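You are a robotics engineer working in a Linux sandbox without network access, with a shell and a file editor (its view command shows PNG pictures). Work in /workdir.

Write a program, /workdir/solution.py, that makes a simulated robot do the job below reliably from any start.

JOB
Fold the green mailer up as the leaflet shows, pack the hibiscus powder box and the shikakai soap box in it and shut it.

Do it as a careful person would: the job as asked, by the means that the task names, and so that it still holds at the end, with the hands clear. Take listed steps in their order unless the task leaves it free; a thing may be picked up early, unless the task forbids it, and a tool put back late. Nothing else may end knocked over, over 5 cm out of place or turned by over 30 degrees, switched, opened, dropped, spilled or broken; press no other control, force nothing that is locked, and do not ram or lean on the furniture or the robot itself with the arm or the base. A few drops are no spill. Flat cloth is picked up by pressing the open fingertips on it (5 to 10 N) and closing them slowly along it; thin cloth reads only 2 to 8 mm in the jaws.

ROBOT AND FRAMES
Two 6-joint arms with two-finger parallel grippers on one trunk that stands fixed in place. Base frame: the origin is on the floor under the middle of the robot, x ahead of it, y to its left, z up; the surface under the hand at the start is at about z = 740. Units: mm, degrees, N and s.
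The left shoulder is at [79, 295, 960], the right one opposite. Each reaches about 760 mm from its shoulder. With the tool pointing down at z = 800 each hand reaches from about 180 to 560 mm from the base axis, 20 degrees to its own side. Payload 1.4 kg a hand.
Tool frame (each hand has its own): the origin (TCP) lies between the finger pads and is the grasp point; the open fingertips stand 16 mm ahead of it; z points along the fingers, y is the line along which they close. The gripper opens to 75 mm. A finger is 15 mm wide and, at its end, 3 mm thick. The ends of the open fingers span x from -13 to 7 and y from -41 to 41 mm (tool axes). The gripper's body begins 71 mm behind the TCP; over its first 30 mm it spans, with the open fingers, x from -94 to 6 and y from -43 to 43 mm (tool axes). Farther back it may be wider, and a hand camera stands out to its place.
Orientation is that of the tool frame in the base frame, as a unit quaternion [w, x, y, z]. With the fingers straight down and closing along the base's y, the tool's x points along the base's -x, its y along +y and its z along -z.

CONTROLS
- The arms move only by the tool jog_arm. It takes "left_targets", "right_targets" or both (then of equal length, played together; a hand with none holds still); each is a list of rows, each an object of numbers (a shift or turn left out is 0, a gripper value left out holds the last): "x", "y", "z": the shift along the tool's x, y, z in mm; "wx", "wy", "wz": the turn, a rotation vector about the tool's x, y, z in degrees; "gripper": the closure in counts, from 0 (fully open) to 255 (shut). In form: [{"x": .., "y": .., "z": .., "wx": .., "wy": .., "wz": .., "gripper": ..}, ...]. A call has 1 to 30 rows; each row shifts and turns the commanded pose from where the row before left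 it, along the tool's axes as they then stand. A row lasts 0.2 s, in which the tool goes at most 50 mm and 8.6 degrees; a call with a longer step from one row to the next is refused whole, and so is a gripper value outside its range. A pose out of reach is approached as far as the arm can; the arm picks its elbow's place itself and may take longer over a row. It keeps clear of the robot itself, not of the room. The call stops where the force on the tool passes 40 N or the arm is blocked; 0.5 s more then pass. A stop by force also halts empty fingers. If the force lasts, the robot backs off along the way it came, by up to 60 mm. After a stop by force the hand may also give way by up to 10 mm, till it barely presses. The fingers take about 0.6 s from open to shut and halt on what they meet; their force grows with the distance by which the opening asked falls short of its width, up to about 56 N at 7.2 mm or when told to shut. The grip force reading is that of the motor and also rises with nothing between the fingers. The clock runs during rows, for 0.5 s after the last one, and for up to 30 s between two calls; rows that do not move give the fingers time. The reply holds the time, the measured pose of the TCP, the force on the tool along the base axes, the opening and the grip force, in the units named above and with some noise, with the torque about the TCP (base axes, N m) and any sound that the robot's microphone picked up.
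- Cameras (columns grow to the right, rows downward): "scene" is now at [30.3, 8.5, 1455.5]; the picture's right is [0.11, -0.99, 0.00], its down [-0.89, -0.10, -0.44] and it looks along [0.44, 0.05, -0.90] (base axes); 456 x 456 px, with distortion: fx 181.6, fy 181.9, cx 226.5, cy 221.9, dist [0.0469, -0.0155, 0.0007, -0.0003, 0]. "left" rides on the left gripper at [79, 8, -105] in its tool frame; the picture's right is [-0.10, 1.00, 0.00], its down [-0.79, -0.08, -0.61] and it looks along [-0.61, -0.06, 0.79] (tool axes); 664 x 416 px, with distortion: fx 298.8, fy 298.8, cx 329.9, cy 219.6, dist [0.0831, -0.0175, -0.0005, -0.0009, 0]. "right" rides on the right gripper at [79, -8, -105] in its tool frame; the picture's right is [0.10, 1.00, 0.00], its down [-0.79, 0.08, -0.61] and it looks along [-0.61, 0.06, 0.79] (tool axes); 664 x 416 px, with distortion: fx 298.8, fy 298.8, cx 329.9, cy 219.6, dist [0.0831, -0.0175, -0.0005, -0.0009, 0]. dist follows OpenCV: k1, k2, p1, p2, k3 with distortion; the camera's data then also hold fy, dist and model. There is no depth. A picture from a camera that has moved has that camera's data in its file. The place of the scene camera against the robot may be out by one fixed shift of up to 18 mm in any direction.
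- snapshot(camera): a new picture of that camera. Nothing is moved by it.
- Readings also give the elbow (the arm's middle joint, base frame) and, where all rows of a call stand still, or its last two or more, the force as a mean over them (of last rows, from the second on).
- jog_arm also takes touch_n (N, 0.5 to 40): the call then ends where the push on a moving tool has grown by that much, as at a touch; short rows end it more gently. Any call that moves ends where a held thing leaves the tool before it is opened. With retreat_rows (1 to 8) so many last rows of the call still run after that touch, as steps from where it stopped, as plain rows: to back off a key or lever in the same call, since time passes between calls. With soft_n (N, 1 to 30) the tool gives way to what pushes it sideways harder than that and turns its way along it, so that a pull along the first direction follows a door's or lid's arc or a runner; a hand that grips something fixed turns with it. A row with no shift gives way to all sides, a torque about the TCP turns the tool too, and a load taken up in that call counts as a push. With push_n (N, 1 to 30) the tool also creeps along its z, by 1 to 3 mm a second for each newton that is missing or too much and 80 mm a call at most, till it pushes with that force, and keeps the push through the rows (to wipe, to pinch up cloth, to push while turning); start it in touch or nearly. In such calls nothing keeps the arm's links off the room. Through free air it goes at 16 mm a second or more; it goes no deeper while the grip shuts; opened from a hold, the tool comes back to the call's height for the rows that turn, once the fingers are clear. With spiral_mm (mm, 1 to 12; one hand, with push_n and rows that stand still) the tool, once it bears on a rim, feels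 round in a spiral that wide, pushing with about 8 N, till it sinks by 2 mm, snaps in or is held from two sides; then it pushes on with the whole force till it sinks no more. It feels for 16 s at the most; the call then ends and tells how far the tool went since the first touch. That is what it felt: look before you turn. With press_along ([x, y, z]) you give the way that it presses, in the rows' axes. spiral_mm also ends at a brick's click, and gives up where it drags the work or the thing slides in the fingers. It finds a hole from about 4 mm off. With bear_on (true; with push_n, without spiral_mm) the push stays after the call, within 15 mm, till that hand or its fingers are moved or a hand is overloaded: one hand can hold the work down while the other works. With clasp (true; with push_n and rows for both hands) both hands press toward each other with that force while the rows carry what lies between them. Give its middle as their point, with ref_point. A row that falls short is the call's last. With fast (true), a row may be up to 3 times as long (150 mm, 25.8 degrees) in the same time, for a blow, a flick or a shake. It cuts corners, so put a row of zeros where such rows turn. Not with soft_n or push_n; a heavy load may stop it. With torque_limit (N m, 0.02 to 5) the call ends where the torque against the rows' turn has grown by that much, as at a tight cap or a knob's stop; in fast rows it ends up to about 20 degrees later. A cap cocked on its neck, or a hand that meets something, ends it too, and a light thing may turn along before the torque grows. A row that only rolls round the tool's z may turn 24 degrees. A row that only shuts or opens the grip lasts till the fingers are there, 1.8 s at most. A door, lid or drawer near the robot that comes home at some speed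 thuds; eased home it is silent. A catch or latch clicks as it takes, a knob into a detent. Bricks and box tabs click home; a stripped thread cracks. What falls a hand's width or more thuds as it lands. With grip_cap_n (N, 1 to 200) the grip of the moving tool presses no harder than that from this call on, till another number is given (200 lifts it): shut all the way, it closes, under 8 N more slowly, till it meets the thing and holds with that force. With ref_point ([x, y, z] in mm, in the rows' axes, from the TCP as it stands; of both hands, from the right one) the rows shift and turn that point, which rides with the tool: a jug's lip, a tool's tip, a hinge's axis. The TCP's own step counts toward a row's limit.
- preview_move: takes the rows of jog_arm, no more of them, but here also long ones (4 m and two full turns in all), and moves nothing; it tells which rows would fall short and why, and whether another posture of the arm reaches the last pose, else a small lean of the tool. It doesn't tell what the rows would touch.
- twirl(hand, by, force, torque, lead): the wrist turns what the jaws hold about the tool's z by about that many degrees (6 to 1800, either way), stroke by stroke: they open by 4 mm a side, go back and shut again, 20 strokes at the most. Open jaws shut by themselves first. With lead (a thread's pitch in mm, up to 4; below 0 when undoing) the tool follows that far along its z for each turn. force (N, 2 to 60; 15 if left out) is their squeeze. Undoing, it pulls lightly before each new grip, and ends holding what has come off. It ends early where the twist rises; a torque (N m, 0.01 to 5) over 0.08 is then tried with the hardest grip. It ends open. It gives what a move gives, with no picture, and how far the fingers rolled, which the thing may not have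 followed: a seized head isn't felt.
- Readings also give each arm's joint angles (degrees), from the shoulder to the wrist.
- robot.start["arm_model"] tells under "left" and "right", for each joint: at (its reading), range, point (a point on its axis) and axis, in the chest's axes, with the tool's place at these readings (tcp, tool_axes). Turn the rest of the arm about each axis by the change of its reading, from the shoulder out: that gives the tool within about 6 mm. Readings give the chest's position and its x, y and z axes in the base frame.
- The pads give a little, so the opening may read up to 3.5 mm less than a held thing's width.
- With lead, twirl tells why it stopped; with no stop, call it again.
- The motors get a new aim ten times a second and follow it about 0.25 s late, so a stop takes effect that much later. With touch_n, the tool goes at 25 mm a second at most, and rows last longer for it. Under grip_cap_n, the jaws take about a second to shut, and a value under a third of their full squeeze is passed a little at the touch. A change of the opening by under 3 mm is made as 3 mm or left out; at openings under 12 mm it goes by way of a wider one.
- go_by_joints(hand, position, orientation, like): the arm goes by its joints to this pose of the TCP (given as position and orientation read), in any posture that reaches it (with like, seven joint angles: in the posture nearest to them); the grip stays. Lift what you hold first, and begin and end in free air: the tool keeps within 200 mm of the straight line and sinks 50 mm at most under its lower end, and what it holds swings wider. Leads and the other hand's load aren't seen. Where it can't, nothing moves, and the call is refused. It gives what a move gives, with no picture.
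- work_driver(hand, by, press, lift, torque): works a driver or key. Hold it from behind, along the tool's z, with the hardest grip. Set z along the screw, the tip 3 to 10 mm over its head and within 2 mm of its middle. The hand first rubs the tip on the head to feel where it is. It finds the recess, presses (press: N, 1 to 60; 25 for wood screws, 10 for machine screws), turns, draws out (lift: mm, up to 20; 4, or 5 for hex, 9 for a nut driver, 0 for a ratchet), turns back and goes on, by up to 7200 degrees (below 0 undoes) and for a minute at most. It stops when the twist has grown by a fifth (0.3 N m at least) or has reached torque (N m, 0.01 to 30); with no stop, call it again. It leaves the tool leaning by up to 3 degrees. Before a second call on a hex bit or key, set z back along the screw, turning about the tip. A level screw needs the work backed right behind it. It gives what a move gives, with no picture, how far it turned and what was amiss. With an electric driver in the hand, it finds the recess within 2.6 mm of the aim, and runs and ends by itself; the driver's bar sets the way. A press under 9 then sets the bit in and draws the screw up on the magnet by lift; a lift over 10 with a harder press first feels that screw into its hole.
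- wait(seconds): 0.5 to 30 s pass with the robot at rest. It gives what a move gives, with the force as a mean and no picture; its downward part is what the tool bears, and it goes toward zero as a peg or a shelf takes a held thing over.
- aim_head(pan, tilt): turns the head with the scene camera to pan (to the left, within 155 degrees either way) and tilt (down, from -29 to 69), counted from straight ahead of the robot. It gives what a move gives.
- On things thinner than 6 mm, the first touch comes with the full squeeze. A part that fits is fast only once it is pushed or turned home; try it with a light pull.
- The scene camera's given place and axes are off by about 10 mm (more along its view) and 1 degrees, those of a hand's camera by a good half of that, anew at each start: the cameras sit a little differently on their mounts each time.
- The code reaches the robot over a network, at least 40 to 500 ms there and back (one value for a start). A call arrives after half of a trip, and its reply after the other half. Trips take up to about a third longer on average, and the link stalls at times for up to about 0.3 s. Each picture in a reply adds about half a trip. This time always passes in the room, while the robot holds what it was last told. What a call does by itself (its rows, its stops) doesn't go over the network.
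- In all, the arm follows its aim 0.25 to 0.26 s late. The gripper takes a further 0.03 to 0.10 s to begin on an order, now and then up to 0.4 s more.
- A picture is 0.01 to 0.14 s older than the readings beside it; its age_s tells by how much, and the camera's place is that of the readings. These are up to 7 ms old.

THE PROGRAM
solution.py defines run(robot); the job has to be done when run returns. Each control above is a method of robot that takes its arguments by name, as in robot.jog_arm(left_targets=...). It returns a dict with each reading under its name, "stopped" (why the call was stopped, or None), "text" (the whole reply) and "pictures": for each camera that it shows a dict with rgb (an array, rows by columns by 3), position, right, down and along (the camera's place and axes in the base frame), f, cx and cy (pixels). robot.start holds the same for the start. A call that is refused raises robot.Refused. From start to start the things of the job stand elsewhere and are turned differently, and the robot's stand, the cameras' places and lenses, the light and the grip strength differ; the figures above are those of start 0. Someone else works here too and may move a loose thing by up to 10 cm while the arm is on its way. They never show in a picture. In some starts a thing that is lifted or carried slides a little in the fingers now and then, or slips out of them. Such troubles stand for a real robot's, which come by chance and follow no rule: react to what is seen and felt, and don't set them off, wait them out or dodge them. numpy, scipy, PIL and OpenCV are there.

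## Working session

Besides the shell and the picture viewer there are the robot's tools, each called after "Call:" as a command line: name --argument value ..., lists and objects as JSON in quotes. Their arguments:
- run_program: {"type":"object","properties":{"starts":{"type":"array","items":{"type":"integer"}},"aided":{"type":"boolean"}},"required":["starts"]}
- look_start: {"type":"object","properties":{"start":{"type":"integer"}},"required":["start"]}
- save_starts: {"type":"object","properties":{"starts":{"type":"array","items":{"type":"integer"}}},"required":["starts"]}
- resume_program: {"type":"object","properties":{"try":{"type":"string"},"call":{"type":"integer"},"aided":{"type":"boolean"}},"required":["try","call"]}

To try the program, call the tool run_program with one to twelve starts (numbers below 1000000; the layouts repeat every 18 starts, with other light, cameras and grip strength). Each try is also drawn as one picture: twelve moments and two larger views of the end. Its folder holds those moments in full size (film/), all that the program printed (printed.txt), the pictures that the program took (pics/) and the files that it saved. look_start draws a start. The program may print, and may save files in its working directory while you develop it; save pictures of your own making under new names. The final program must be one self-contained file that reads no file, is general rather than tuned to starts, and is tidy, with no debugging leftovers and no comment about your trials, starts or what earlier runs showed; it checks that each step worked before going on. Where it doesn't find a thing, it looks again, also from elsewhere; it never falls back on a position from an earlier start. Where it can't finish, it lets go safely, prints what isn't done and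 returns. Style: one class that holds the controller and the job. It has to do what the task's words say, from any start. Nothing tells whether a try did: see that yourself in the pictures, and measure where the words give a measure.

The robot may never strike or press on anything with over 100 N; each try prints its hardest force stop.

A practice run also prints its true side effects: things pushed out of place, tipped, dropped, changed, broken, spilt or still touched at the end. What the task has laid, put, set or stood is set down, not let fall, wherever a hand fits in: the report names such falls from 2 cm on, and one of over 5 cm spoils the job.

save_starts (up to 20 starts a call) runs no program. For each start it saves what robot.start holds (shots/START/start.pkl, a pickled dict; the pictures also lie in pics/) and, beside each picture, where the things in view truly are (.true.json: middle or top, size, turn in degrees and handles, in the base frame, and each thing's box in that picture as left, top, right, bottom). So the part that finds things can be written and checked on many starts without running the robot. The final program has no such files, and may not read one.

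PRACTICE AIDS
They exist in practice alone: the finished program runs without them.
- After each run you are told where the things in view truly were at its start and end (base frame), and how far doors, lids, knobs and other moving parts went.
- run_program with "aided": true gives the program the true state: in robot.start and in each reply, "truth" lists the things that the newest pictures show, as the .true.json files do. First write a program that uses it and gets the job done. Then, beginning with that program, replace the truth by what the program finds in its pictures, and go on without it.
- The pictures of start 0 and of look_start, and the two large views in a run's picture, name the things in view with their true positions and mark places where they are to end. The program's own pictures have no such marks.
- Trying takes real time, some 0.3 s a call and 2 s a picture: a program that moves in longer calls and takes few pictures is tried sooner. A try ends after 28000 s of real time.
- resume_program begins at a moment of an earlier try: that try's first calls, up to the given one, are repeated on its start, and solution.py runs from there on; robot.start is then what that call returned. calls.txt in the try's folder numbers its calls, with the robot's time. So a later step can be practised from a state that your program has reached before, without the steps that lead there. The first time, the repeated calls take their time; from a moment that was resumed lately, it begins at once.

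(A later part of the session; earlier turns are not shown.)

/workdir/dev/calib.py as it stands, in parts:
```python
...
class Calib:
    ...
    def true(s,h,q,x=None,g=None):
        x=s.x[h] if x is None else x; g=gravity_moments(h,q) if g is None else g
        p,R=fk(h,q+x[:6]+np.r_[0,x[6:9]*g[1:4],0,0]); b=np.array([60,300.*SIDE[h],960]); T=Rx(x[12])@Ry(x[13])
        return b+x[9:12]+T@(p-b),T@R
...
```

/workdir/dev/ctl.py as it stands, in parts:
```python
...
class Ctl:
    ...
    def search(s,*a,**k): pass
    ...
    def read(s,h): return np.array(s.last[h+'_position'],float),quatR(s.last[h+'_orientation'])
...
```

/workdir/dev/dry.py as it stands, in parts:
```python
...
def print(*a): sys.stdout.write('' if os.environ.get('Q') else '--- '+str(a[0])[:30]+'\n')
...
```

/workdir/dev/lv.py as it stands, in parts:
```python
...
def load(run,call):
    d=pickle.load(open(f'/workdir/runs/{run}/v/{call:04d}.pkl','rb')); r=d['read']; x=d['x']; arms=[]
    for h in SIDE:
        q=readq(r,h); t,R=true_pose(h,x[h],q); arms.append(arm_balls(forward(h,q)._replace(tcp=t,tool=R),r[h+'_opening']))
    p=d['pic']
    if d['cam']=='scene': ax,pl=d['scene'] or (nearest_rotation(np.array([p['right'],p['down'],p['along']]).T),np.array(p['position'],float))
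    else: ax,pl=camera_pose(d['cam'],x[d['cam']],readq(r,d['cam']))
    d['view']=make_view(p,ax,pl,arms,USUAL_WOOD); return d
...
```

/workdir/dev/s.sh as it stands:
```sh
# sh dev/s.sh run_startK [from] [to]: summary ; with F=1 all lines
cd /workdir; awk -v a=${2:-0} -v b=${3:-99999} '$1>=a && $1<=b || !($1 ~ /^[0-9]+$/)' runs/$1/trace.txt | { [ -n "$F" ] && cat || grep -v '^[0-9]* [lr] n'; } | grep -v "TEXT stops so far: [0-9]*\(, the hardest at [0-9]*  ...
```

```bash
cd /workdir; F=1 sh dev/s.sh 081_start2 180 215 | cut -c1-140; ls runs | tail -50 | tr '\n' ' '; ls runs/081_start2; cat runs/081_start2/calls.txt | sed -n 760,775p | cut -c1-200
```

```text
180 l n1 g-45,20,14 e-0,0,-0 F-0,0,1 op0.0/42 mv1.3,-2.5,0.1   
181 l n13 g-45,20,3 e1,2,0 F-2,-2,18 op0.0/43 mv4.2,1.6,0.1   
182 r n3 fly 460,-206,983 e1 mv4.2,1.6,0.1   
184 r n12 fly 285,-68,916 e0 mv4.2,1.6,0.1   
185 LOOK 0.91 9s 363,-26,-91 mv0.9,-2.3,0.3 f=87 feR=-9 wR=11 feL=-8
187 r n37 g143,174,69 e1,-1,1 F1,3,-0 op22.0/0 mv0.9,-2.3,0.3   
188 r n2 g143,174,19 e1,-3,-1 F-1,-1,1 op22.0/0 mv0.9,-2.3,0.3   
189 r n1 g143,174,19 e0,1,1 F-1,-1,1 op22.0/0 mv0.9,-2.3,0.3   
190 r n1 g143,174,19 e0,1,0 F1,-1,0 op22.0/0 mv0.9,-2.3,0.3   
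191 r n1 g143,174,19 e-0,1,1 F1,1,1 op22.0/0 mv0.9,-2.3,0.3   
192 r n4 g126,182,17 e-0,-1,1 F1,-2,1 op22.0/0 mv0.9,-2.3,0.3   
193 r n4 g107,188,23 e3,-2,-2 F1,-1,1 op22.0/0 mv0.9,-2.3,0.3 wR=20  
194 r n5 g111,188,16 e0,-0,-0 F0,-3,1 op2.8/12 mv0.9,-2.3,0.3 wR=27  
195 r n20 g121,49,129 e4,8,-2 F2,2,6 op2.8/11 mv0.9,-2.3,0.3 b=82 lid=11 wR=7  
196 l n4 g-46,18,33 e-4,-2,-8 F-2,-2,0 op0.0/43 mv0.9,-2.3,0.3   
196 > hold_down
197 l n13 g-200,0,68 e-0,0,3 F-0,-0,0 op0.0/42 mv0.9,-3.3,0.3   
198 l n2 g-200,0,14 e-2,-0,0 F-0,-1,2 op0.0/43 mv0.9,-3.3,0.3   
199 l n1 g-200,0,14 e-1,-0,-0 F0,-0,0 op0.0/43 mv0.9,-3.3,0.3   
200 l n1 g-200,0,14 e-1,-0,-0 F1,-2,1 op0.0/42 mv0.9,-3.3,0.3   
201 l n1 g-200,0,14 e1,-0,-1 F-0,-0,1 op0.0/43 mv0.9,-3.3,0.3   
202 l n8 g-200,0,3 e-0,-1,3 F-1,-3,19 op0.0/43 mv0.9,-3.3,0.3   
203 r n17 g121,-58,60 e2,17,14 F6,0,6 op4.2/13 mv0.9,-1.3,0.3 beR=-6 beL=-6 wR=-3  
205 r n15 g121,65,129 e0,1,-1 F-1,-4,2 op2.8/11 mv-0.1,-1.4,0.3 beR=-1 beL=-1 lid=0 wR=1  
206 r n5 g183,73,162 e-3,-1,-0 F-2,-4,-0 op39.7/0 mv-0.1,-1.4,0.3   
207 l n5 g-201,-0,75 e1,-1,-3 F-0,-1,-1 op0.0/43 mv0.9,-1.3,0.3   
208 l n15 fly 344,89,959 e2 mv0.9,-1.3,0.3   
210 r n13 fly 284,-238,1022 e2 mv0.9,-1.3,0.3 b=84  
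211 LOOK 0.84 8s 365,-26,-91 mv1.1,-3.5,-0.4 f=86 b=84 feR=-8 feL=-8
211 SAVE the right ears are not in t534 real377
211 COURSE 365,-26,-91 -> 400,-20,-82 cost 0 togo 18
211 > carry
212 r n3 fly 248,-293,1009 e3 mv1.1,-3.5,-0.4   
213 l n19 g-28,-64,110 e1,1,2 F1,0,1 op32.0/0 mv1.1,-3.5,-0.4   
215 l n2 g-28,-62,76 e2,-0,2 F-0,-2,0 op32.0/0 mv1.1,-3.5,-0.4   
049_start13 050_start13 051_start13 052_start13 053_start13 054_start13 055_start13 056_start13 057_start13 058_start13 059_start13 060_start13 061_start13 062_start13 063_start13 064_start13 065_start13 066_start13 067_start13 068_start13 069_start13 070_start13 071_start13 072_start13 073_start13 074_start13 075_start13 076_start0 076_start1 076_start11 076_start15 076_start2 076_start3 076_start5 076_start8 077_start1 077_start11 077_start2 077_start8 078_start2 079_start2 079_start8 080_start0 080_start11 080_start13 080_start2 081_start0 081_start11 081_start13 081_start2 calls.txt
film
film.png
pics
printed.txt
solution.py
state_120.pkl
state_152.pkl
state_211.pkl
state_226.pkl
state_264.pkl
state_278.pkl
state_315.pkl
state_329.pkl
state_40.pkl
state_412.pkl
state_427.pkl
state_503.pkl
state_519.pkl
state_551.pkl
state_581.pkl
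state_596.pkl
state_641.pkl
state_656.pkl
state_702.pkl
state_717.pkl
state_774.pkl
state_793.pkl
state_81.pkl
trace.txt
v
760 1926.7 s jog_arm
761 1927.6 s jog_arm
762 1928.5 s jog_arm
763 1929.5 s jog_arm
764 1931.6 s jog_arm
765 1937.0 s jog_arm
766 1941.7 s jog_arm
767 1972.5 s wait
768 1979.2 s jog_arm
769 1980.5 s jog_arm
770 1981.7 s jog_arm
771 1983.5 s jog_arm
772 1983.8 s snapshot
773 1987.2 s jog_arm
774 1987.4 s snapshot
775 1993.3 s jog_arm
```

```bash
cd /workdir; for r in $(ls runs | grep -v ^08); do for f in runs/$r/trace.txt runs/$r/printed.txt; do [ -f $f ] && grep -l "lid=9\|lid 9" $f; done; done; python3 - <<'E'
import json
t=json.load(open('start0/pics/000_scene.true.json')) if __import__('os').path.exists('start0/pics/000_scene.true.json') else None
import glob
print(glob.glob('start0/pics/*'), glob.glob('shots/0/pics/*'))
t=json.load(open(glob.glob('shots/0/pics/*scene*.true.json')[0]))
for x in (t if isinstance(t,list) else t['things']):
    if 'lid' in x['name'] or 'tuck' in x['name'] or x['name']=='green mailer' or 'inside' in x['name']: print(x)
E
```

```text
runs/072_start13/trace.txt
runs/072_start13/printed.txt
runs/075_start13/trace.txt
runs/075_start13/printed.txt
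['start0/pics/000_scene.png', 'start0/pics/000_left.json', 'start0/pics/000_left.png', 'start0/pics/000_scene.json', 'start0/pics/000_right.png', 'start0/pics/000_right.json'] ['shots/0/pics/000_scene.png', 'shots/0/pics/000_left.json', 'shots/0/pics/000_left.png', 'shots/0/pics/000_scene.json', 'shots/0/pics/000_scene.true.json', 'shots/0/pics/000_right.true.json', 'shots/0/pics/000_right.png', 'shots/0/pics/000_left.true.json', 'shots/0/pics/000_right.json']
{'name': 'green mailer', 'centre': [368.0, -146.0, 741.0], 'size': [186.0, 113.0, 3.0], 'yaw': -59.0, 'tilt': 0, 'foot_top_z': [740.0, 743.0], 'box': [249, 212, 300, 249]}
{'name': 'green mailer inside', 'top': [371.0, -144.0, 743.0], 'size': [142.0, 86.0], 'yaw': -59.0}
{'name': 'green mailer left lid wing', 'centre': [465.0, 34.0, 741.0], 'handles': [[463.0, 59.0, 741.0]], 'moves': 'turns', 'axis': [0.86, 0.51, 0.0], 'pivot': [475.0, 13.0, 741.0], 'now': 0.0, 'shut_open': [90.0, 0.0], 'box': [226, 196, 244, 214]}
{'name': 'green mailer lid', 'centre': [518.0, -57.0, 741.0], 'moves': 'turns', 'axis': [0.51, -0.86, 0.0], 'pivot': [471.0, -85.0, 741.0], 'now': -0.0, 'shut_open': [90.0, 0.0], 'box': [234, 186, 276, 214]}
```

```bash
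cd /workdir; for r in 071 072 073 074 075; do echo == $r; grep -n "lid" runs/${r}_start13/trace.txt | tail -12 | cut -c1-220; done
```

```text
== 071
1:305 l* g-263,-44,80 e1,-1,4 F0,0,2 op74.5/0 mv-0,0,0,0,0 fearR=90 innerR=101 innerL=0 topR=78 outerR=90 topL=0 outerL=0 fearL=93 front=88 bearR=90 bearL=88 wingL=1 back=88 lid=0 tuck=-1 wingR=-1
36:342 l* g-166,0,3 e0,-0,-1 F-2,-0,13 op58.0/8 r g42,-57,38 e2,-2,-3 F-1,0,18 op2.3/54 mv-0,-0,0,0,0 innerL=21 lid=-2
== 072
61:467 l g-42,-57,36 e-4,-1,-3 F1,-0,14 op2.1/54 r* g25,22,146 e4,17,25 F2,-1,9 op0.0/41 mv-1,0,0,-0,0 lid=14 tuck=54
62:468 l g-42,-57,36 e-4,-1,-3 F2,-0,14 op2.1/54 r* g25,37,133 e5,24,41 F4,-2,13 op0.0/40 mv-1,0,0,-0,0 back=89 lid=6 tuck=77
63:470 l g-42,-57,36 e-4,-1,-3 F1,-1,15 op2.1/54 r* g25,16,209 e1,0,-4 F1,-3,-2 op0.0/41 mv-1,0,2,-0,1 back=91 lid=7 tuck=44
69:477 l g-42,-57,36 e-4,-1,-3 F-0,-2,15 op2.1/54 r* g118,26,122 e-3,3,7 F2,4,-0 op0.0/41 mv-2,0,3,-0,3 front=91 lid=15 wingR=18
70:478 l g-42,-57,36 e-4,-1,-3 F-0,-1,16 op2.1/54 r* g87,15,126 e6,16,12 F4,4,2 op0.0/41 mv-1,0,4,-0,3 innerR=101 topR=79 lid=16 wingR=24
71:479 l g-42,-57,36 e-4,-1,-3 F0,-0,16 op2.1/54 r* g64,23,128 e10,24,20 F5,2,2 op0.0/41 mv-2,0,3,1,2 lid=15 wingR=29
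72:480 l g-42,-57,36 e-5,-1,-3 F1,-1,13 op2.3/54 r* g44,44,128 e14,31,32 F5,1,2 op0.0/40 mv-3,1,0,1,0 front=88 lid=9 wingR=14
73:482 l g-42,-57,36 e-5,-1,-3 F-0,-0,16 op2.3/54 r* g159,20,126 e-1,2,5 F0,-1,1 op0.0/41 mv-3,1,2,1,1 innerR=99 topR=81 front=90 lid=7 wingR=11
88:500 l* g-118,26,122 e4,4,-0 F-0,4,0 op0.0/39 r g42,-57,36 e1,-3,-3 F1,-0,16 op2.3/55 mv0,-0,2,0,2 front=91 wingL=14 lid=18
90:502 l* g-64,23,128 e-14,21,4 F-4,-1,2 op0.0/38 r g42,-57,36 e2,-2,-3 F-0,-1,17 op2.3/54 mv3,3,2,-2,1 wingL=34 lid=19
91:503 l* g-44,44,128 e-14,27,14 F-4,0,-0 op0.0/39 r g42,-57,36 e4,-1,-3 F1,-0,15 op2.3/54 mv6,5,0,-4,0 front=89 wingL=36 lid=16
92:505 l* g-159,20,126 e1,3,-4 F1,1,-0 op0.0/39 r g42,-57,36 e4,-2,-3 F1,0,16 op2.3/54 mv3,1,1,-1,1 wingL=18 lid=8
== 073
1:401 l* g-279,94,80 e2,1,3 F1,4,0 op75.0/0 mv0,-0,0,0,0 fearR=90 innerR=102 innerL=97 topR=78 outerR=90 topL=83 outerL=90 fearL=90 front=89 bearR=90 bearL=90 wingL=-1 back=89 lid=-1 tuck=-1 wingR=-1
88:498 l* g-71,29,128 e-5,-0,1 F-4,-4,0 op2.1/54 r g42,-57,37 e1,-2,-3 F1,-1,15 op2.3/54 mv-0,-0,0,1,0 wingL=106 lid=1
97:509 l* g-60,40,128 e4,-2,6 F-1,-3,0 op39.3/1 r g42,-57,37 e1,-2,-3 F0,-0,14 op2.3/54 mv-0,-0,0,1,0 wingL=130 lid=-1
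106:520 l* g-57,60,210 e1,2,2 F-0,-1,0 op2.1/54 r g42,-57,37 e1,-2,-3 F-0,-1,15 op2.3/54 mv-0,-0,0,1,0 lid=-2 tuck=2
114:530 l* g-20,45,180 e-4,-6,-5 F-2,-3,5 op54.2/1 r g42,-57,37 e1,-2,-3 F0,-0,14 op2.3/54 mv-0,-0,0,1,0 back=91 lid=11 tuck=78
115:531 l* g-20,44,154 e-1,-11,5 F-1,-2,4 op39.3/0 r g42,-57,37 e1,-2,-4 F1,-0,17 op2.3/54 mv-0,-0,0,1,0 lid=4 tuck=113
116:532 l* g-20,50,143 e-1,-6,-1 F-2,-5,4 op22.7/2 r g42,-57,37 e1,-2,-3 F0,0,15 op2.3/54 mv-0,-0,0,1,0 lid=2 tuck=150
117:533 l* g-20,60,138 e1,-3,3 F-2,-2,3 op8.2/2 r g42,-57,37 e1,-2,-3 F2,1,15 op2.3/54 mv-0,-0,0,1,0 back=90 lid=-1 tuck=171
== 074
21:461 l g-42,-57,35 e-4,-1,-3 F-0,0,15 op2.3/53 r* g122,-2,157 e-3,2,6 F-1,2,-1 op36.1/0 mv-1,-0,2,0,1 lid=-1 wingR=57
31:473 l g-42,-57,35 e-5,-1,-3 F1,-0,14 op2.3/53 r* g66,45,128 e-7,-4,6 F-0,-1,0 op54.4/1 mv-2,1,1,0,0 lid=-3 wingR=117
32:474 l g-42,-57,35 e-5,-1,-3 F1,-1,13 op2.3/54 r* g94,43,128 e-2,2,3 F-1,-2,-2 op54.4/0 mv-2,1,1,0,0 lid=-2 wingR=93
54:499 l* g-75,27,128 e-5,-1,1 F-2,-3,1 op2.1/54 r g42,-57,35 e-1,-2,-3 F3,1,14 op2.3/54 mv-0,-0,0,1,0 wingL=98 lid=1
63:510 l* g-60,41,128 e5,-2,2 F-2,-0,-1 op39.3/0 r g42,-57,35 e-1,-2,-3 F1,-0,16 op2.3/54 mv-0,-0,0,1,0 wingL=131 lid=0
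66:514 l* g-66,44,128 e4,-5,-2 F-0,-2,-1 op54.4/0 r g42,-57,35 e-1,-2,-3 F1,-1,16 op2.3/54 mv-0,-0,0,-0,0 wingL=119 lid=-2
71:520 l* g-78,61,231 e1,-1,3 F-1,-7,-2 op35.5/0 r g42,-57,35 e-1,-2,-3 F1,0,14 op2.3/54 mv-0,-0,1,-0,0 lid=-1
83:534 l* g-20,45,180 e-5,-11,-2 F-0,1,5 op54.2/0 r g42,-57,35 e-1,-2,-3 F1,0,14 op2.3/54 mv-0,-0,0,-0,0 back=91 lid=10 tuck=74
84:535 l* g-20,44,154 e-4,-12,3 F-1,0,4 op39.5/2 r g42,-57,35 e-1,-2,-3 F2,1,17 op2.3/54 mv-0,-0,0,-0,0 lid=3 tuck=115
86:537 l* g-20,60,138 e-2,-3,12 F0,1,2 op6.1/14 r g42,-57,35 e-1,-2,-3 F1,1,17 op2.3/54 mv-0,-0,0,-0,0 back=90 lid=-1 tuck=172
87:538 l g-20,60,138 e-3,-4,14 F-1,0,-1 op5.7/12 mv-2,1,1,-0,0 lid=0
88:539 l g-20,60,138 e2,5,26 F-1,-1,0 op4.6/0 mv386,-123,189,-91,54 innerR=100 topR=80 front=84 back=91 lid=56 tuck=112
== 075
1:529 l* g-20,55,256 e1,-2,3 F0,0,0 op40.9/0 r g42,-57,35 e-1,-2,-3 F0,2,15 op2.3/54 mv-0,-0,1,-0,0 fearR=90 innerR=102 innerL=97 topR=77 outerR=90 topL=83 outerL=90 fearL=90 front=90 bearR=90 bearL=90 wingL=94 back=89 l
4:532 l* g-20,45,180 e-3,-12,-1 F1,5,4 op54.0/0 r g42,-57,35 e-1,-2,-3 F0,0,12 op2.3/54 mv-0,-0,0,-0,0 back=91 lid=9 tuck=74
5:533 l* g-20,44,154 e-3,-12,6 F-1,-0,4 op39.3/0 r g42,-57,35 e-1,-2,-3 F1,1,16 op2.3/54 mv-0,-0,0,-0,0 lid=8 tuck=111
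6:534 l* g-20,50,143 e-1,-9,11 F-0,-0,5 op24.8/1 r g42,-57,35 e-1,-2,-3 F0,0,15 op2.3/53 mv-0,-0,0,-0,0 lid=3 tuck=136
7:535 l* g-20,60,138 e0,-5,15 F-1,-2,2 op4.8/54 r g42,-57,35 e-1,-2,-3 F1,0,15 op2.3/54 mv-0,-0,0,-0,0 back=90 lid=0 tuck=172
10:538 l* g-20,29,133 e-1,-8,13 F-2,-3,11 op4.8/54 mv-0,1,1,-0,0 lid=23
11:539 l* g-20,4,116 e1,-4,6 F-0,-3,7 op4.6/54 mv4,13,0,-0,0 lid=48
12:540 l* g-20,-9,97 e1,-6,-1 F-0,-1,6 op4.6/54 mv4,15,0,-0,0 lid=67
19:548 l* g-55,-35,143 e-1,-4,2 F0,1,-2 op26.0/0 r g45,-12,95 e3,3,-0 F-0,0,2 op0.0/39 mv3,17,0,-3,0 lid=71 tuck=104
20:550 l g-55,-35,143 e-1,-4,2 F0,0,-1 op26.0/0 r* g45,-18,64 e4,2,-0 F1,-0,9 op0.0/39 mv3,17,0,-3,0 lid=92 tuck=97
```

View /workdir/runs/081_start0/film.png

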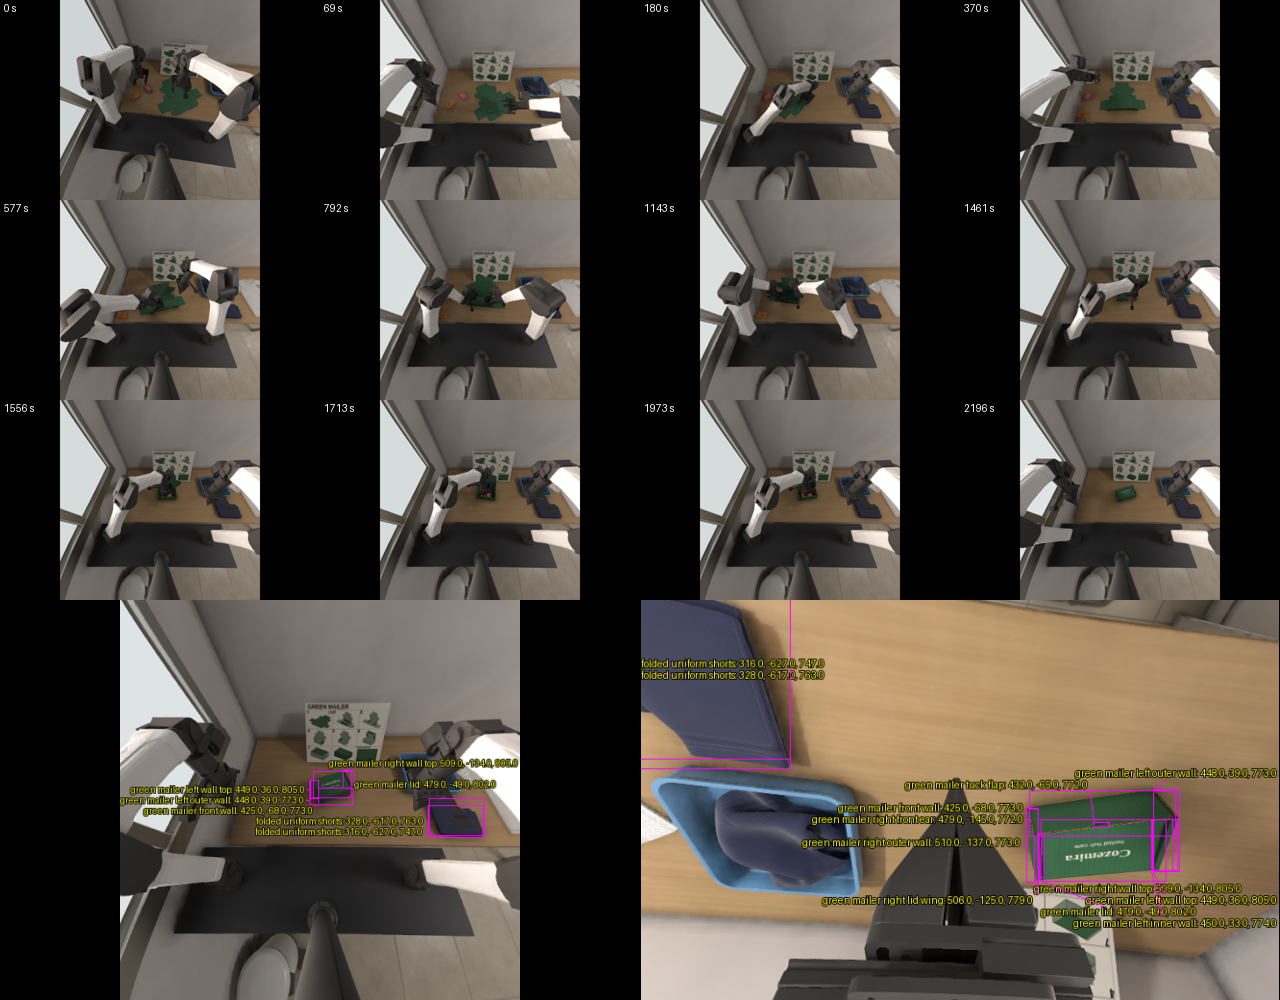

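```bash
cd /workdir; tail -8 runs/075_start13/trace.txt | cut -c1-330; tail -c 1500 runs/075_start13/printed.txt; grep -n "box\|pack\|put" runs/07[0-5]_start13/solution.py | grep -i "def run\|pack(" | head; tail -20 runs/075_start13/solution.py; for s in 0 2; do grep "BOX\|pick\|put" runs/081_start$s/trace.txt | tail -4; done; F=1 sh dev/s.sh 081_start2 519 581 | cut -c1-120
```

```text
547 l g-20,-9,97 e0,-7,-3 F1,-0,4 op4.8/54 r* g45,-12,95 e-0,8,4 F-0,2,3 op0.0/38 mv4,15,0,-0,0 
548 l* g-55,-35,143 e-1,-4,2 F0,1,-2 op26.0/0 r g45,-12,95 e3,3,-0 F-0,0,2 op0.0/39 mv3,17,0,-3,0 lid=71 tuck=104
550 l g-55,-35,143 e-1,-4,2 F0,0,-1 op26.0/0 r* g45,-18,64 e4,2,-0 F1,-0,9 op0.0/39 mv3,17,0,-3,0 lid=92 tuck=97
551 l g-55,-35,143 e-1,-3,2 F1,-0,-1 op26.0/0 r* g45,-18,62 e5,1,1 F1,-2,17 op0.0/39 mv3,17,0,-3,0 
553 l g-55,-35,143 e-0,-2,3 F-0,-0,-0 op26.0/0 r* g45,-17,79 e3,1,-14 F1,-2,6 op0.0/39 mv3,17,0,-3,0 
554 l g-55,-35,143 e-0,-2,3 F0,-0,-0 op26.0/0 r* g45,-17,79 e3,-0,-6 F-1,-0,-2 op0.0/38 mv3,17,0,-3,0 
555 l g-55,-35,143 e-0,-2,3 F0,0,0 op26.0/0 r* g45,-6,137 e2,-0,-5 F-0,1,-2 op0.0/39 mv3,17,0,-3,0 
556  mv3,17,0,-3,0 
tuck 90 tuck=74 lid=9 back=91 [ -2.8 -11.7  -1. ] 54.0 0.2
tuck 126 tuck=111 lid=8 back=91 [ -3.2 -12.4   6.4] 39.3 0.3
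tuck 150 tuck=136 lid=3 back=90 [-1.1 -9.4 11.3] 24.8 0.9
tuck 177 tuck=172 lid=-0 back=90 [ 0.4 -4.7 15.3] 4.8 54.0
24 lid=23 tuck=172 wingR=92 wingL=94 back=90 front=89 [-1.1 -8.  13.1] 4.8 (415.0, 2.0, 742.0, -91.0, 0)
48 lid=48 tuck=172 wingR=92 wingL=94 back=90 front=90 [ 1.1 -4.3  5.6] 4.6 (427.0, -3.0, 741.0, -91.0, 0)
66 lid=67 tuck=172 wingR=92 wingL=94 back=91 front=90 [ 0.6 -5.8 -1. ] 4.6 (429.0, -3.0, 741.0, -91.0, 0)
B on lid=68 tuck=172 wingR=92 wingL=94 back=91 front=90 [-0.2  7.7  3.5] 0.0 (429.0, -3.0, 741.0, -91.0, 0)
A off lid=71 tuck=104 wingR=92 wingL=93 back=91 front=90 [-0.5 -3.6  2.2] 26.0 (431.0, -2.0, 741.0, -94.0, 0)
down lid=92 tuck=97 wingR=92 wingL=93 back=91 front=89 [ 3.8  1.7 -0.2] 0.0 (431.0, -2.0, 741.0, -94.0, 0)
press lid=92 tuck=97 wingR=92 wingL=93 back=91 front=89 [4.9 1.1 0.8] 0.0 (431.0, -2.0, 741.0, -94.0, 0)
end lid=91 tuck=98 wingR=92 wingL=93 back=91 front=89 [-275.8  -82.9  102.8] 26.0 (431.0, -2.0, 741.0, -94.0, 0)
end lid=91 tuck=98 wingR=92 wingL=93 back=91 front=89 [-276.2  -82.4  103. ] 26.0 (431.0, -2.0, 741.0, -94.0, 0)
runs/073_start13/solution.py:719:def pack(s,h,b,x,turn):
runs/073_start13/solution.py:724:    for b,x,turn in (('h',30,0),('s',-32,180)): pack(s,h,b,x,turn)
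runs/074_start13/solution.py:721:def pack(s,h,b,x,turn):
runs/075_start13/solution.py:722:def pack(s,h,b,x,turn):
def pack(s,h,b,x,turn):
    pick(s,h,b,31,-1,turn); R=box_R(90,31,-1); P=lambda z,y=1,op=None:W([x,y,2.7+z],R,pt=(0,0,10),op=op)
    s.fly(h,*P(130,-70)); s.move(h,P(105,-15),P(90,-4)); s.settle(h); s.move(h,P(30),step=12); s.settle(h,1.5,1); s.move(h,P(9),step=6); s.move(h,P(10,op=BW[b]+6),P(10),P(10),P(10),P(90,-4),P(130,-70),step=15); s.snap(h); print('put',s.box[b],s.true_blank)

def shut(s,h,k,R,p,a1=66):
    o='left' if h=='right' else 'right'; H=np.array([0,57,64.4]); a0=s.ang['lid']; N=('lid','tuck','wingR','wingL','back','front')
    def st(t,h=h): print(t,A(s,*N),s.tip(h)-s.goal[h][0],s.last[h+'_opening'],s.true_blank)
    def Q(a,u=1,op=None,d=0,v=0,show=0,t=172):
        M=Rx(a-a0); q=H+M@(p-H-Y*v)-M@R[:,2]*d; F=-6*u*Z
        return W(q,M@R,F,TIP,op,show,T=X*230*u+np.cross(H*[0,1,1]-q*[0,1,1],F),lid=a,tuck=t)
    for aa in ((8,16,24),(32,40,48),(56,a1)): s.move(h,*[Q(a,show=a==a1) for a in aa],turn=3); st(aa[-1])
    s.call('wait',seconds=20); RB=Ry(-35*k)@Rx(10)@tool(-Z,x=-k*X)
    def B(a,off=1.5,f=0,r=75,show=0): M=Rx(a); return W(H+M@[-k*45,off,r],RB,-f*Z,TIP,0,show,lid=a)
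    s.fly(o,*B(a1,60)); s.move(o,B(a1,14)); s.settle(o); s.move(o,B(a1,0,3,show=1),step=4); st('B on',o)
    s.move(h,*[Q(a1,0,16,v=5,t=160)]*3,Q(a1,0,26,v=10,t=145),Q(a1,0,d=25,v=10,t=120),Q(a1,0,d=50,v=10,t=104),Q(a1,0,d=55,v=-30,t=104),step=8); s.snap(h); st('A off')
    s.move(o,B(75,0,3),B(83,0,4),B(90,0,6),step=4); st('down',o); s.move(o,B(92,0,12),B(92,0,12)); st('press',o); s.call('wait',seconds=30)
    s.move(o,B(90,0,3),B(88),B(80),step=2); s.move(o,B(80,60)); s.home(h,o); s.snap('scene'); st('end'); s.call('wait',seconds=30); s.snap('scene'); st('end')
def run(robot):
    s=Ctl(robot,('074_start13','tuck1'))
    g=squeeze(s,'left',-1,'tuck',177,40,M=215,keep=True); let_go(s,'right'); shut(s,'left',-1,*g)
539 BOX hibi 579,326,81 true 579,323,749,80,0
539 > pick left hibiscus powder box 579,326,81
568 BOX shik 260,360,81 true 260,357,749,80,0
568 > pick left shikakai soap box 260,360,81
522 BOX hibi 261,359,100 true 259,355,749,100,0
522 > pick left hibiscus powder box 261,359,100
554 BOX shik 582,318,80 true 576,317,749,80,0
554 > pick left shikakai soap box 582,318,80
519 LOOK 0.86 5s 465,-64,-90 mv-1.1,-5.1,-0.1 f=89 b=88 oR=89 tR=82/79 iR=98 beR=90 feR=90 wR=2 oL=90 tL=82/80 iL=98 beL
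519 PREP hibiscus powde 465,-64,-90 1 left leeway 14 18s
519 SAVE prepared t1352 real1061
520 r n7 fly 250,-295,1006 e4 mv-1.1,-5.1,-0.1   
521 l n10 fly 273,387,840 e2 mv-1.1,-5.1,-0.1   
522 BOX hibi 261,359,100 true 259,355,749,100,0
522 > pick left hibiscus powder box 261,359,100
524 l n32 g-423,-203,80 e-1,1,3 F1,1,0 op74.7/0 mv-1.1,-5.1,-0.1   
526 l n2 g-428,-203,36 e-1,2,1 F0,-0,2 op74.7/0 mv-1.1,-5.1,-0.1   
527 l n1 g-428,-203,36 e-1,-0,-1 F0,-1,2 op74.7/0 mv-1.1,-5.1,-0.1   
528 l n1 g-428,-203,36 e-0,-1,-0 F0,-0,1 op74.7/0 mv-1.1,-5.1,-0.1   
529 l n1 g-428,-203,36 e-0,-1,-0 F-0,-1,-0 op74.7/0 mv-1.1,-5.1,-0.1   
530 l n3 g-428,-203,11 e-0,1,1 F-0,1,0 op74.7/0 mv-1.1,-5.1,-0.1   
531 l n7 g-428,-203,11 e-1,0,1 F0,-0,2 op51.1/14 mv-1.1,-5.1,-0.1   
532 l n4 g-428,-203,60 e-0,-3,-1 F0,0,-2 op51.1/14 mv-1.1,-5.1,-0.1   
533 l n20 g30,-70,133 e-4,1,-1 F1,2,0 op51.1/14 mv-1.1,-5.1,-0.1   
535 l n4 g30,-4,93 e-3,-1,-3 F-2,-3,0 op51.1/15 mv-1.1,-5.1,-0.1   
536 l n1 g30,-4,93 e0,1,1 F-1,-2,-1 op51.1/14 mv-1.1,-5.1,-0.1   
537 l n1 g30,-4,93 e1,1,1 F2,1,-0 op51.1/15 mv-1.1,-5.1,-0.1   
538 l n1 g30,-4,93 e-2,-1,-4 F1,0,1 op51.1/14 mv-1.1,-5.1,-0.1   
539 l n5 g30,3,38 e-3,-3,-1 F0,-1,0 op51.1/14 mv-1.1,-4.1,-0.1   
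540 l n1 g30,3,38 e2,1,3 F-4,-3,-0 op51.1/14 mv-1.1,-4.1,-0.1   
541 l n1 g30,3,38 e-0,-1,-2 F0,0,-0 op51.1/14 mv-1.1,-4.1,-0.1   
542 l n8 g30,11,13 e2,4,4 F-3,-2,-0 op51.1/14 mv-1.1,-3.1,-0.1   
543 l n8 g30,3,68 e-2,1,-7 F-1,-1,-1 op59.2/0 mv1.9,-1.1,0.9   
544 l n8 g30,-70,133 e2,3,-6 F-0,-1,-1 op59.2/0 mv1.9,-1.1,0.9   
545 l n12 fly 252,296,1010 e2 mv1.9,-1.1,0.9   
547 l n10 fly 400,-32,990 e4 mv1.9,-1.1,0.9   
549 l n10 fly 253,295,1010 e3 mv1.9,-1.1,0.9   
550 r n6 fly 391,-139,945 e3 mv1.9,-1.1,0.9   
551 LOOK 0.82 6s 467,-66,-88 mv-0.5,-3.3,-0.6 f=89 b=88 oR=87/90 tR=82/79 iR=98 beR=90 feR=90 wR=2 oL=88 tL=82/80 iL=98 
551 SAVE the shikakai soap box is not packed t1409 real1093
551 PREP shikakai soap  467,-66,-88 1 left leeway 14 0s
551 SAVE prepared t1409 real1093
552 r n6 fly 248,-294,1007 e4 mv-0.5,-3.3,-0.6   
553 l n9 fly 548,254,842 e3 mv-0.5,-3.3,-0.6   
554 BOX shik 582,318,80 true 576,317,749,80,0
554 > pick left shikakai soap box 582,318,80
555 l n13 g-381,125,80 e-3,2,1 F-1,-6,-0 op74.8/0 mv-0.5,-3.3,-0.6   
557 l n2 g-385,125,36 e-0,2,4 F-1,-5,1 op74.8/0 mv-0.5,-3.3,-0.6   
558 l n1 g-385,125,36 e-1,-1,-2 F0,6,-1 op74.8/0 mv-0.5,-3.3,-0.6   
559 l n1 g-385,125,36 e1,-1,-2 F-0,-0,-1 op74.8/0 mv-0.5,-3.3,-0.6   
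560 l n1 g-385,125,36 e0,1,0 F-1,-0,-0 op74.8/0 mv-0.5,-3.3,-0.6   
561 l n3 g-385,125,11 e-0,2,5 F1,-0,0 op74.8/0 mv-0.5,-3.3,-0.6   
562 l n7 g-385,125,11 e-1,-0,0 F0,-1,-0 op47.9/16 mv-0.5,-3.3,-0.6   
563 l n4 g-385,125,60 e-2,-3,-8 F1,0,-2 op47.9/16 mv-0.5,-3.3,-0.6   
564 l n18 g-32,-70,133 e-4,-1,-2 F-4,-2,-1 op47.9/15 mv-0.5,-3.3,-0.6   
566 l n4 g-32,-4,93 e-5,-3,-3 F-3,-5,-0 op47.9/16 mv-0.5,-3.3,-0.6   
567 l n1 g-32,-4,93 e0,2,1 F-2,-2,-1 op47.9/16 mv-0.5,-3.3,-0.6   
568 l n1 g-32,-4,93 e1,2,1 F1,0,-0 op47.9/15 mv-0.5,-3.3,-0.6   
569 l n1 g-32,-4,93 e0,-2,-2 F5,5,-1 op47.9/16 mv-0.5,-3.3,-0.6   
570 l n5 g-32,3,38 e1,-4,-0 F-0,-1,2 op47.9/16 mv-0.5,-3.3,-0.6   
571 l n1 g-32,3,38 e-2,-2,-2 F-1,-1,-1 op47.9/16 mv-0.5,-3.3,-0.6   
572 l n1 g-32,3,38 e1,1,0 F-1,-2,-1 op47.9/16 mv-0.5,-3.3,-0.6   
573 l n8 g-32,11,13 e3,5,2 F-7,-5,1 op47.9/15 mv0.6,0.6,-0.6   
574 l n8 g-32,3,68 e-0,4,-4 F-0,-1,-2 op54.8/0 mv1.6,0.6,-0.6   
575 l n8 g-32,-70,133 e4,5,-2 F2,2,-0 op54.8/0 mv1.6,0.6,-0.6   
576 l n10 fly 250,294,1011 e2 mv1.6,0.6,-0.6   
578 l n7 fly 445,130,1026 e4 mv1.6,0.6,-0.6   
580 r n11 fly 481,-241,1020 e5 mv1.6,0.6,-0.6   
581 LOOK 0.75 6s 474,-66,-89 mv2.0,-6.4,-0.2 f=89 b=90 oR=94/90 tR=82/79 iR=98 beR=90 feR=90 wR=4 oL=91 tL=82/80 iL=98 b
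581 SAVE the right wing is not in t1459 real1121
581 COURSE 474,-66,-89 -> 480,-60,-98 cost 0 togo 8
581 > carry
```

```bash
cd /workdir; for r in 080_start0 080_start2 080_start11 081_start0 081_start2 081_start13; do echo == $r; python3 - $r <<'E'
import sys,re
L=open(f'/workdir/runs/{sys.argv[1]}/trace.txt').read().splitlines()
for i,l in enumerate(L):
    if '> roll_side' in l:
        k=max(j for j in range(i) if 'LOOK' in L[j]); print(re.sub(r'front=','f=',L[k])[:170])
        j=i+1; out=[]
        while 'LOOK' not in L[j] and j<len(L)-1:
            m=re.search(r'F\S+,(\S+) op(\S+) mv\S+ ?(.*)',L[j])
            if m and m.group(3).strip(): out.append(f'[{j-i} F{m.group(1)} {m.group(2)} {m.group(3).strip()}]')
            j+=1
        print('   ',' '.join(out))
E
done
```

```text
== 080_start0
442 LOOK 0.90 10s 399,19,-97 mv-5.1,2.4,0.3 f=89 back=85 oR=37 iR=12 beR=87 feR=94 wR=3 tL=-5/-0 beL=86 feL=96
    [7 F0 75.0/0 oR=90 beR=91 tR=71 iR=35] [8 F4 29.7/1 back=86 feR=91 tR=96 iR=53] [10 F5 8.7/24 beR=90 tR=69 iR=111] [14 F21 8.7/24 tR=71 iR=109] [16 F26 9.0/24 tR=80 iR=100 CLICK] [17 F6 9.0/25 back=88] [27 F-2 26.0/0 lid=0 wR=2]
587 LOOK 0.89 7s 488,-55,-81 mv4.9,2.3,-0.1 f=89 back=88 oR=90 tR=82 iR=98 beR=90 feR=90 wR=3 oL=42 iL=15/12 beL=86 feL=92/96
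    [6 F1 75.0/0 oR=90 tR=71 beR=90 iR=37] [7 F3 30.1/1 feR=93 tR=99 iR=53] [9 F2 8.5/55 feR=90 tR=74 iR=106] [12 F18 9.2/18 tR=79 iR=101] [13 F22 9.2/18 CLICK] [17 F-0 14.0/0 iR=99] [18 F0 8.5/56 tR=81] [21 F19 9.0/18 back=89] [25 F-2 30.4/0 wR=-1]
== 080_start2
409 LOOK 0.86 7s 439,100,-98 mv1.8,-3.7,0.7 f=88 back=85 oR=38 iR=12 beR=88 feR=94 wR=4 beL=86/88 feL=93
    [5 F2 74.9/0 oR=90 tR=70 beR=92 iR=36] [6 F3 29.7/1 tR=96 iR=56] [8 F2 8.4/58 feR=90 tR=69 beR=90 iR=111] [11 F20 9.2/16 back=87 tR=80 iR=100 CLICK] [14 F22 9.3/16 wR=3] [23 F-2 26.1/0 lid=0]
516 LOOK 0.89 10s 525,-19,-75 mv1.6,-4.7,0.0 f=89 back=87 oR=90 tR=82/80 iR=98 beR=90 feR=90 wR=2 oL=38 iL=12 beL=88 feL=92/94
    [7 F2 74.9/1 oR=90 beR=90 tR=70 iR=36] [8 F3 30.2/1 feR=90 tR=99 iR=52] [10 F2 8.6/58 tR=77 iR=103] [13 F19 9.2/15 back=89 tR=80 iR=100 CLICK] [18 F-0 9.1/15 stopped in row 7 (left hand): the arm was blocked; the commanded pose is now the measured one]
553 LOOK 0.57 7s 525,-8,-77 mv-0.2,-7.1,-0.4 f=89 back=89 oR=90 tR=82/80 iR=98 beR=90 feR=90 wR=2 oL=90 tL=81 iL=107/98 beL=87/90 feL=83/90
    
579 LOOK 0.53 6s 539,-23,-81 mv2.3,-4.8,-0.0 f=89 back=89 oR=90 tR=82/80 iR=98 beR=90 feR=90 oL=90 tL=80 iL=108/98 beL=83/90 feL=83/90
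    
605 LOOK 0.22 8s 550,-27,-83 mv-0.2,-6.7,-0.5 f=89 back=90 oR=90 tR=82/80 iR=98 beR=90 feR=90 wR=2 oL=88 tL=11/81 iL=115/98 beL=82/90 feL=80/90
    [4 F4 19.8/0 tR=82 wR=-4] [8 F8 19.6/0 wR=-2] [12 F12 19.1/0 tR=84 iR=96] [16 F8 29.4/0 tR=91 iR=89]
659 LOOK 0.70 11s 547,-18,-83 mv1.4,-4.4,0.1 f=89 back=90 oR=90 tR=82/80 iR=98 beR=90 feR=90 wR=1 oL=88 tL=34/91 iL=72/89 beL=83/90 feL=84/90
    [4 F3 20.0/0 wR=-5] [6 F-1 20.0/0 wR=-2] [19 F0 8.5/58 iR=91] [27 F-1 14.1/0 tR=88] [49 F-0 8.5/57 iR=93] [57 F-2 14.1/0 tR=87]
== 080_start11
485 LOOK 0.50 35s 458,61,-96 mv5.2,4.0,-1.0 lift4,5 f=88/92 back=86/82 oR=47/36 iR=8/13 beR=99/88 feR=100/96 wR=52/0 tL=-9/-0 beL=89/84 feL=95/92
    [1 F1 19.9/0 lift4,5] [2 F3 19.9/0 lift4,5] [3 F2 19.9/0 lift4,5] [4 F-2 19.9/0 lift4,5 oR=41] [5 F4 74.8/0 lift4,5 beR=92 oR=91 tR=60 iR=46] [6 F3 29.8/1 lift4,5 tR=63 iR=93] [8 F2 8.4/58 lift3,4 beR=90 iR=116 feR=90] [9 F1 8.8/14 lift3,4] [10 F10 8.8/15 lift3,3] [11 F17 8.8/15 front=89] [12 F19 8.8/15 tR=65] [14 F24 9.0/16 tR=67 iR=113] [16 F-1 14.1/1 lift1,2 tR=62] [17 F-0 8.6/26 lift2,2 iR=116] [18 F0 8.6/26 lift2,2] [19 F11 8.6/26 lift1,2] [20 F18 8.6/26 tR=64] [22 F-1 13.9/1 tR=62 iR=112] [23 F0 8.6/29 lift1,2 iR=116] [24 F0 8.6/29 lift2,2] [25 F11 8.6/29 lift1,2] [26 F17 8.6/28 tR=64] [28 F-3 13.7/1 lift1,2 tR=62 iR=113] [29 F-1 8.4/37 lift2,2 iR=116 front=91] [30 F-0 8.4/37 lift2,2] [31 F11 8.4/38 lift1,2] [32 F18 8.4/38 tR=64] [34 F0 15.3/0 lift2,2 tR=60 iR=114] [35 F-1 26.2/0 lift2,3 beR=87 oR=52 tR=39 iR=70] [36 F-0 30.2/0 back=79 front=88]
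541 LOOK 0.64 10s 452,60,-93 mv4.5,7.4,-1.6 lift3,4 f=89/92 back=77 tuck=-8/0 oR=52 tR=49/39 iR=58/70 beR=88 feR=96/90 beL=88/84 feL=92
    [1 F1 19.9/0 lift4,5] [2 F2 19.9/0 lift4,5 iR=72] [3 F1 19.9/0 lift4,5 tR=42 iR=76] [4 F1 19.9/0 lift4,5] [5 F1 19.9/0 lift4,5] [6 F6 19.7/0 lift3,5] [7 F2 75.0/2 lift3,4 beR=78 oR=28 tR=50]
585 LOOK 0.06 29s 455,62,-93 mv5.6,4.9,-1.3 lift4,5 f=89/92 back=85/80 oR=28/24 tR=124/39 iR=88/70 beR=65/71 feR=110/90 wR=106/1 tL=-4/-0 beL=88/84 feL=105/91
    [1 F2 19.9/0 lift3,4 beR=81 oR=13 tR=52 iR=86] [2 F6 19.7/0 lift3,4 oR=-6 tR=63 iR=120] [3 F10 19.5/0 lift3,4 beR=85] [4 F17 18.9/0 lift3,4 tR=56 iR=127] [5 F24 18.9/0 lift3,4 tR=33 iR=146] [6 F27 18.5/0 lift3,4 tR=24 iR=154] [8 F22 58.4/58 lift2,3 oR=54 tR=21 iR=95 feR=169] [10 F18 58.6/58 lift2,2 beR=89 oR=52 tR=29 iR=88 feR=167] [11 F18 58.8/14 lift1,2 tR=31 iR=86] [14 F1 58.8/14 lift2,1 front=90 feR=165  stopped in row 22 (right hand): the force on the tool passed its limit at 42 N (the readings are from after the stop); the commanded pose is now the measured one]
637 LOOK 0.60 23s 461,68,-96 mv4.2,5.2,0.1 lift3,4 f=90/92 back=78 oR=20/17 tR=18/34 iR=96/84 beR=87 feR=100 oL=-3/0 beL=81/84 feL=93 wL=6/1
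    [2 F-2 19.9/0 lift3,4] [4 F4 19.9/0 lift3,4] [6 F3 19.9/0 lift3,4] [8 F1 19.9/0 lift3,4] [10 F4 19.9/0 lift3,4 oR=7 tR=46 iR=103] [12 F0 75.0/0 lift3,4 oR=4 tR=41 iR=99] [14 F1 30.0/0 lift3,4 oR=15 tR=52 iR=128] [17 F-0 2.5/58 lift3,4 beR=98 tR=39 iR=86 feR=98] [19 F-0 3.1/15 lift3,4] [21 F11 3.1/15 lift3,4] [23 F16 2.9/14 lift1,2 back=91 wR=-1 beR=91 oR=9 feR=90] [26 F4 2.7/13 lift2,2] [28 F-1 13.9/0 lift2,2 back=84 beR=88] [30 F0 2.1/57 lift2,2 beR=93 feR=93] [32 F0 2.7/15 lift2,2] [34 F11 2.7/15 lift2,2 feR=91] [36 F16 2.9/15 lift1,2 back=89 beR=90] [39 F3 2.7/15 lift1,2] [41 F0 13.7/0 lift2,2 back=84 beR=88 oR=7] [43 F-0 2.1/58 lift2,2 beR=92] [45 F1 2.7/15 lift2,2] [47 F12 2.7/15 lift2,2] [49 F16 2.7/16 lift1,2 back=88] [51 F20 2.7/15 back=91 beR=90 feR=90] [56 F-2 13.7/0 back=84] [58 F0 2.1/58 beR=92 feR=92] [64 F17 2.7/16 back=88 beR=90 feR=90] [67 F2 2.7/14 back=90] [69 F-1 13.7/0 back=84 beR=88] [71 F-2 25.6/0 lift1,2 lid=-1] [73 F-0 30.2/0 back=81 front=88]
== 081_start0
391 LOOK 0.92 9s 436,99,-97 mv-6.4,0.2,0.2 f=89 back=84 oR=38 iR=12 beR=85 feR=96 wR=4 beL=86 feL=98
    [5 F2 75.0/0 oR=90 beR=90 tR=65 iR=39] [6 F2 28.1/1 feR=90 tR=96 iR=60] [8 F1 8.5/56 front=88 back=86 tR=70 iR=110] [15 F3 8.5/37 tR=71] [16 F2 8.7/34 tR=74 iR=106] [23 F2 8.7/37 tR=76 iR=105] [32 F17 9.0/20 tR=78 iR=102] [33 F21 9.2/20 tR=80 iR=100 CLICK] [34 F25 9.2/20 back=88] [37 F-2 26.0/0 lid=1]
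495 LOOK 0.79 10s 484,-57,-82 mv5.4,2.5,-0.4 f=89 back=87 oR=86/90 tR=82/80 iR=98 beR=90 feR=90 wR=4 oL=41 iL=12 beL=87 feL=96
    [4 F1 75.0/0 oR=90 tR=71 beR=90 iR=36] [5 F4 30.1/1 feR=92 tR=99 iR=51] [7 F2 8.5/56 feR=90 tR=76 iR=104] [8 F2 8.7/36 tR=79 iR=101] [12 F22 8.7/36 CLICK] [19 F24 9.2/20 tR=81] [20 F26 9.2/20 iR=100]
== 081_start2
379 LOOK 0.89 11s 439,102,-97 mv1.6,-3.8,0.4 f=88 back=84 oR=39/41 iR=13/11 beR=87 feR=94/96 wR=3 beL=87 feL=94
    [4 F2 74.9/0 oR=90 tR=66 beR=92 iR=37] [5 F3 29.7/2 feR=94 tR=94 iR=56] [7 F2 8.6/41 feR=90 tR=69 beR=90 iR=111] [13 F27 8.8/29 tR=71 iR=109] [15 F3 8.7/37 tR=73 iR=107] [24 F18 9.0/21 tR=75 iR=105] [25 F20 9.0/21 tR=78 iR=102] [26 F25 8.8/38 back=87 CLICK] [29 F-2 25.9/0 iR=100 lid=0 wR=2]
475 LOOK 0.89 10s 481,-80,-82 mv2.6,-4.2,0.7 f=88 back=87 oR=89 tR=82/79 iR=98 beR=90 feR=90 wR=3 oL=38 iL=12 beL=88 feL=92
    [6 F2 74.9/0 oR=90 beR=90 tR=70 iR=36] [7 F3 30.1/1 feR=93 tR=99 iR=52] [9 F1 8.5/58 feR=90 tR=73 iR=107] [10 F3 8.8/36 tR=77 iR=103] [17 F3 9.1/20 tR=79 iR=101] [18 F10 9.1/20 back=89 CLICK] [24 F-1 26.1/0 iR=99]
== 081_start13
416 LOOK 0.79 12s 463,58,-98 mv4.9,-3.8,0.3 f=88 back=84 oR=38/41 iR=15/11 beR=86 feR=97 beL=89 feL=93
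    [6 F2 75.0/0 iR=40 tR=62 oR=90 beR=92 lid=1] [7 F3 30.2/1 iR=60 feR=95 tR=89] [9 F3 8.4/54 iR=112 feR=90 tR=68 beR=90] [17 F3 8.8/24 iR=108 tR=72] [22 F24 8.8/24 iR=106 tR=74] [31 F2 8.8/26 iR=108 tR=73] [38 F-3 25.8/0 iR=66 tR=47 oR=52 beR=86] [39 F-1 30.0/0 back=82]
472 LOOK 0.72 12s 464,57,-99 mv3.4,-1.9,-0.2 f=89 back=81 oR=51 tR=51/46 iR=61/66 beR=86 feR=90 beL=89 feL=91
    [6 F-0 54.8/1 lift2,1 oR=90 beR=90] [7 F0 29.8/0 iR=92 tR=67 oR=88] [9 F-0 8.4/54 iR=114 tR=65 oR=90] [10 F3 8.8/20 iR=112 tR=68] [14 F24 9.0/21 iR=107 tR=73] [15 F26 9.0/21 iR=101 tR=79] [16 F4 9.0/21 back=87 CLICK]
565 LOOK 0.78 12s 521,-18,-66 mv-0.3,-2.9,-0.4 f=89 back=87 oR=86/90 tR=82/78 iR=98/101 beR=90 feR=90 oL=40 iL=11 beL=88 feL=90
    [4 F2 75.0/0 iR=38 tR=65 oR=90] [5 F2 30.2/1 iR=50 tR=99] [7 F1 8.4/54 iR=107 tR=74 feR=90] [8 F4 8.8/34 iR=103 tR=77] [15 F4 8.8/36 iR=101 tR=79] [18 F23 8.8/35 CLICK] [22 F-2 25.8/0 iR=99]
```

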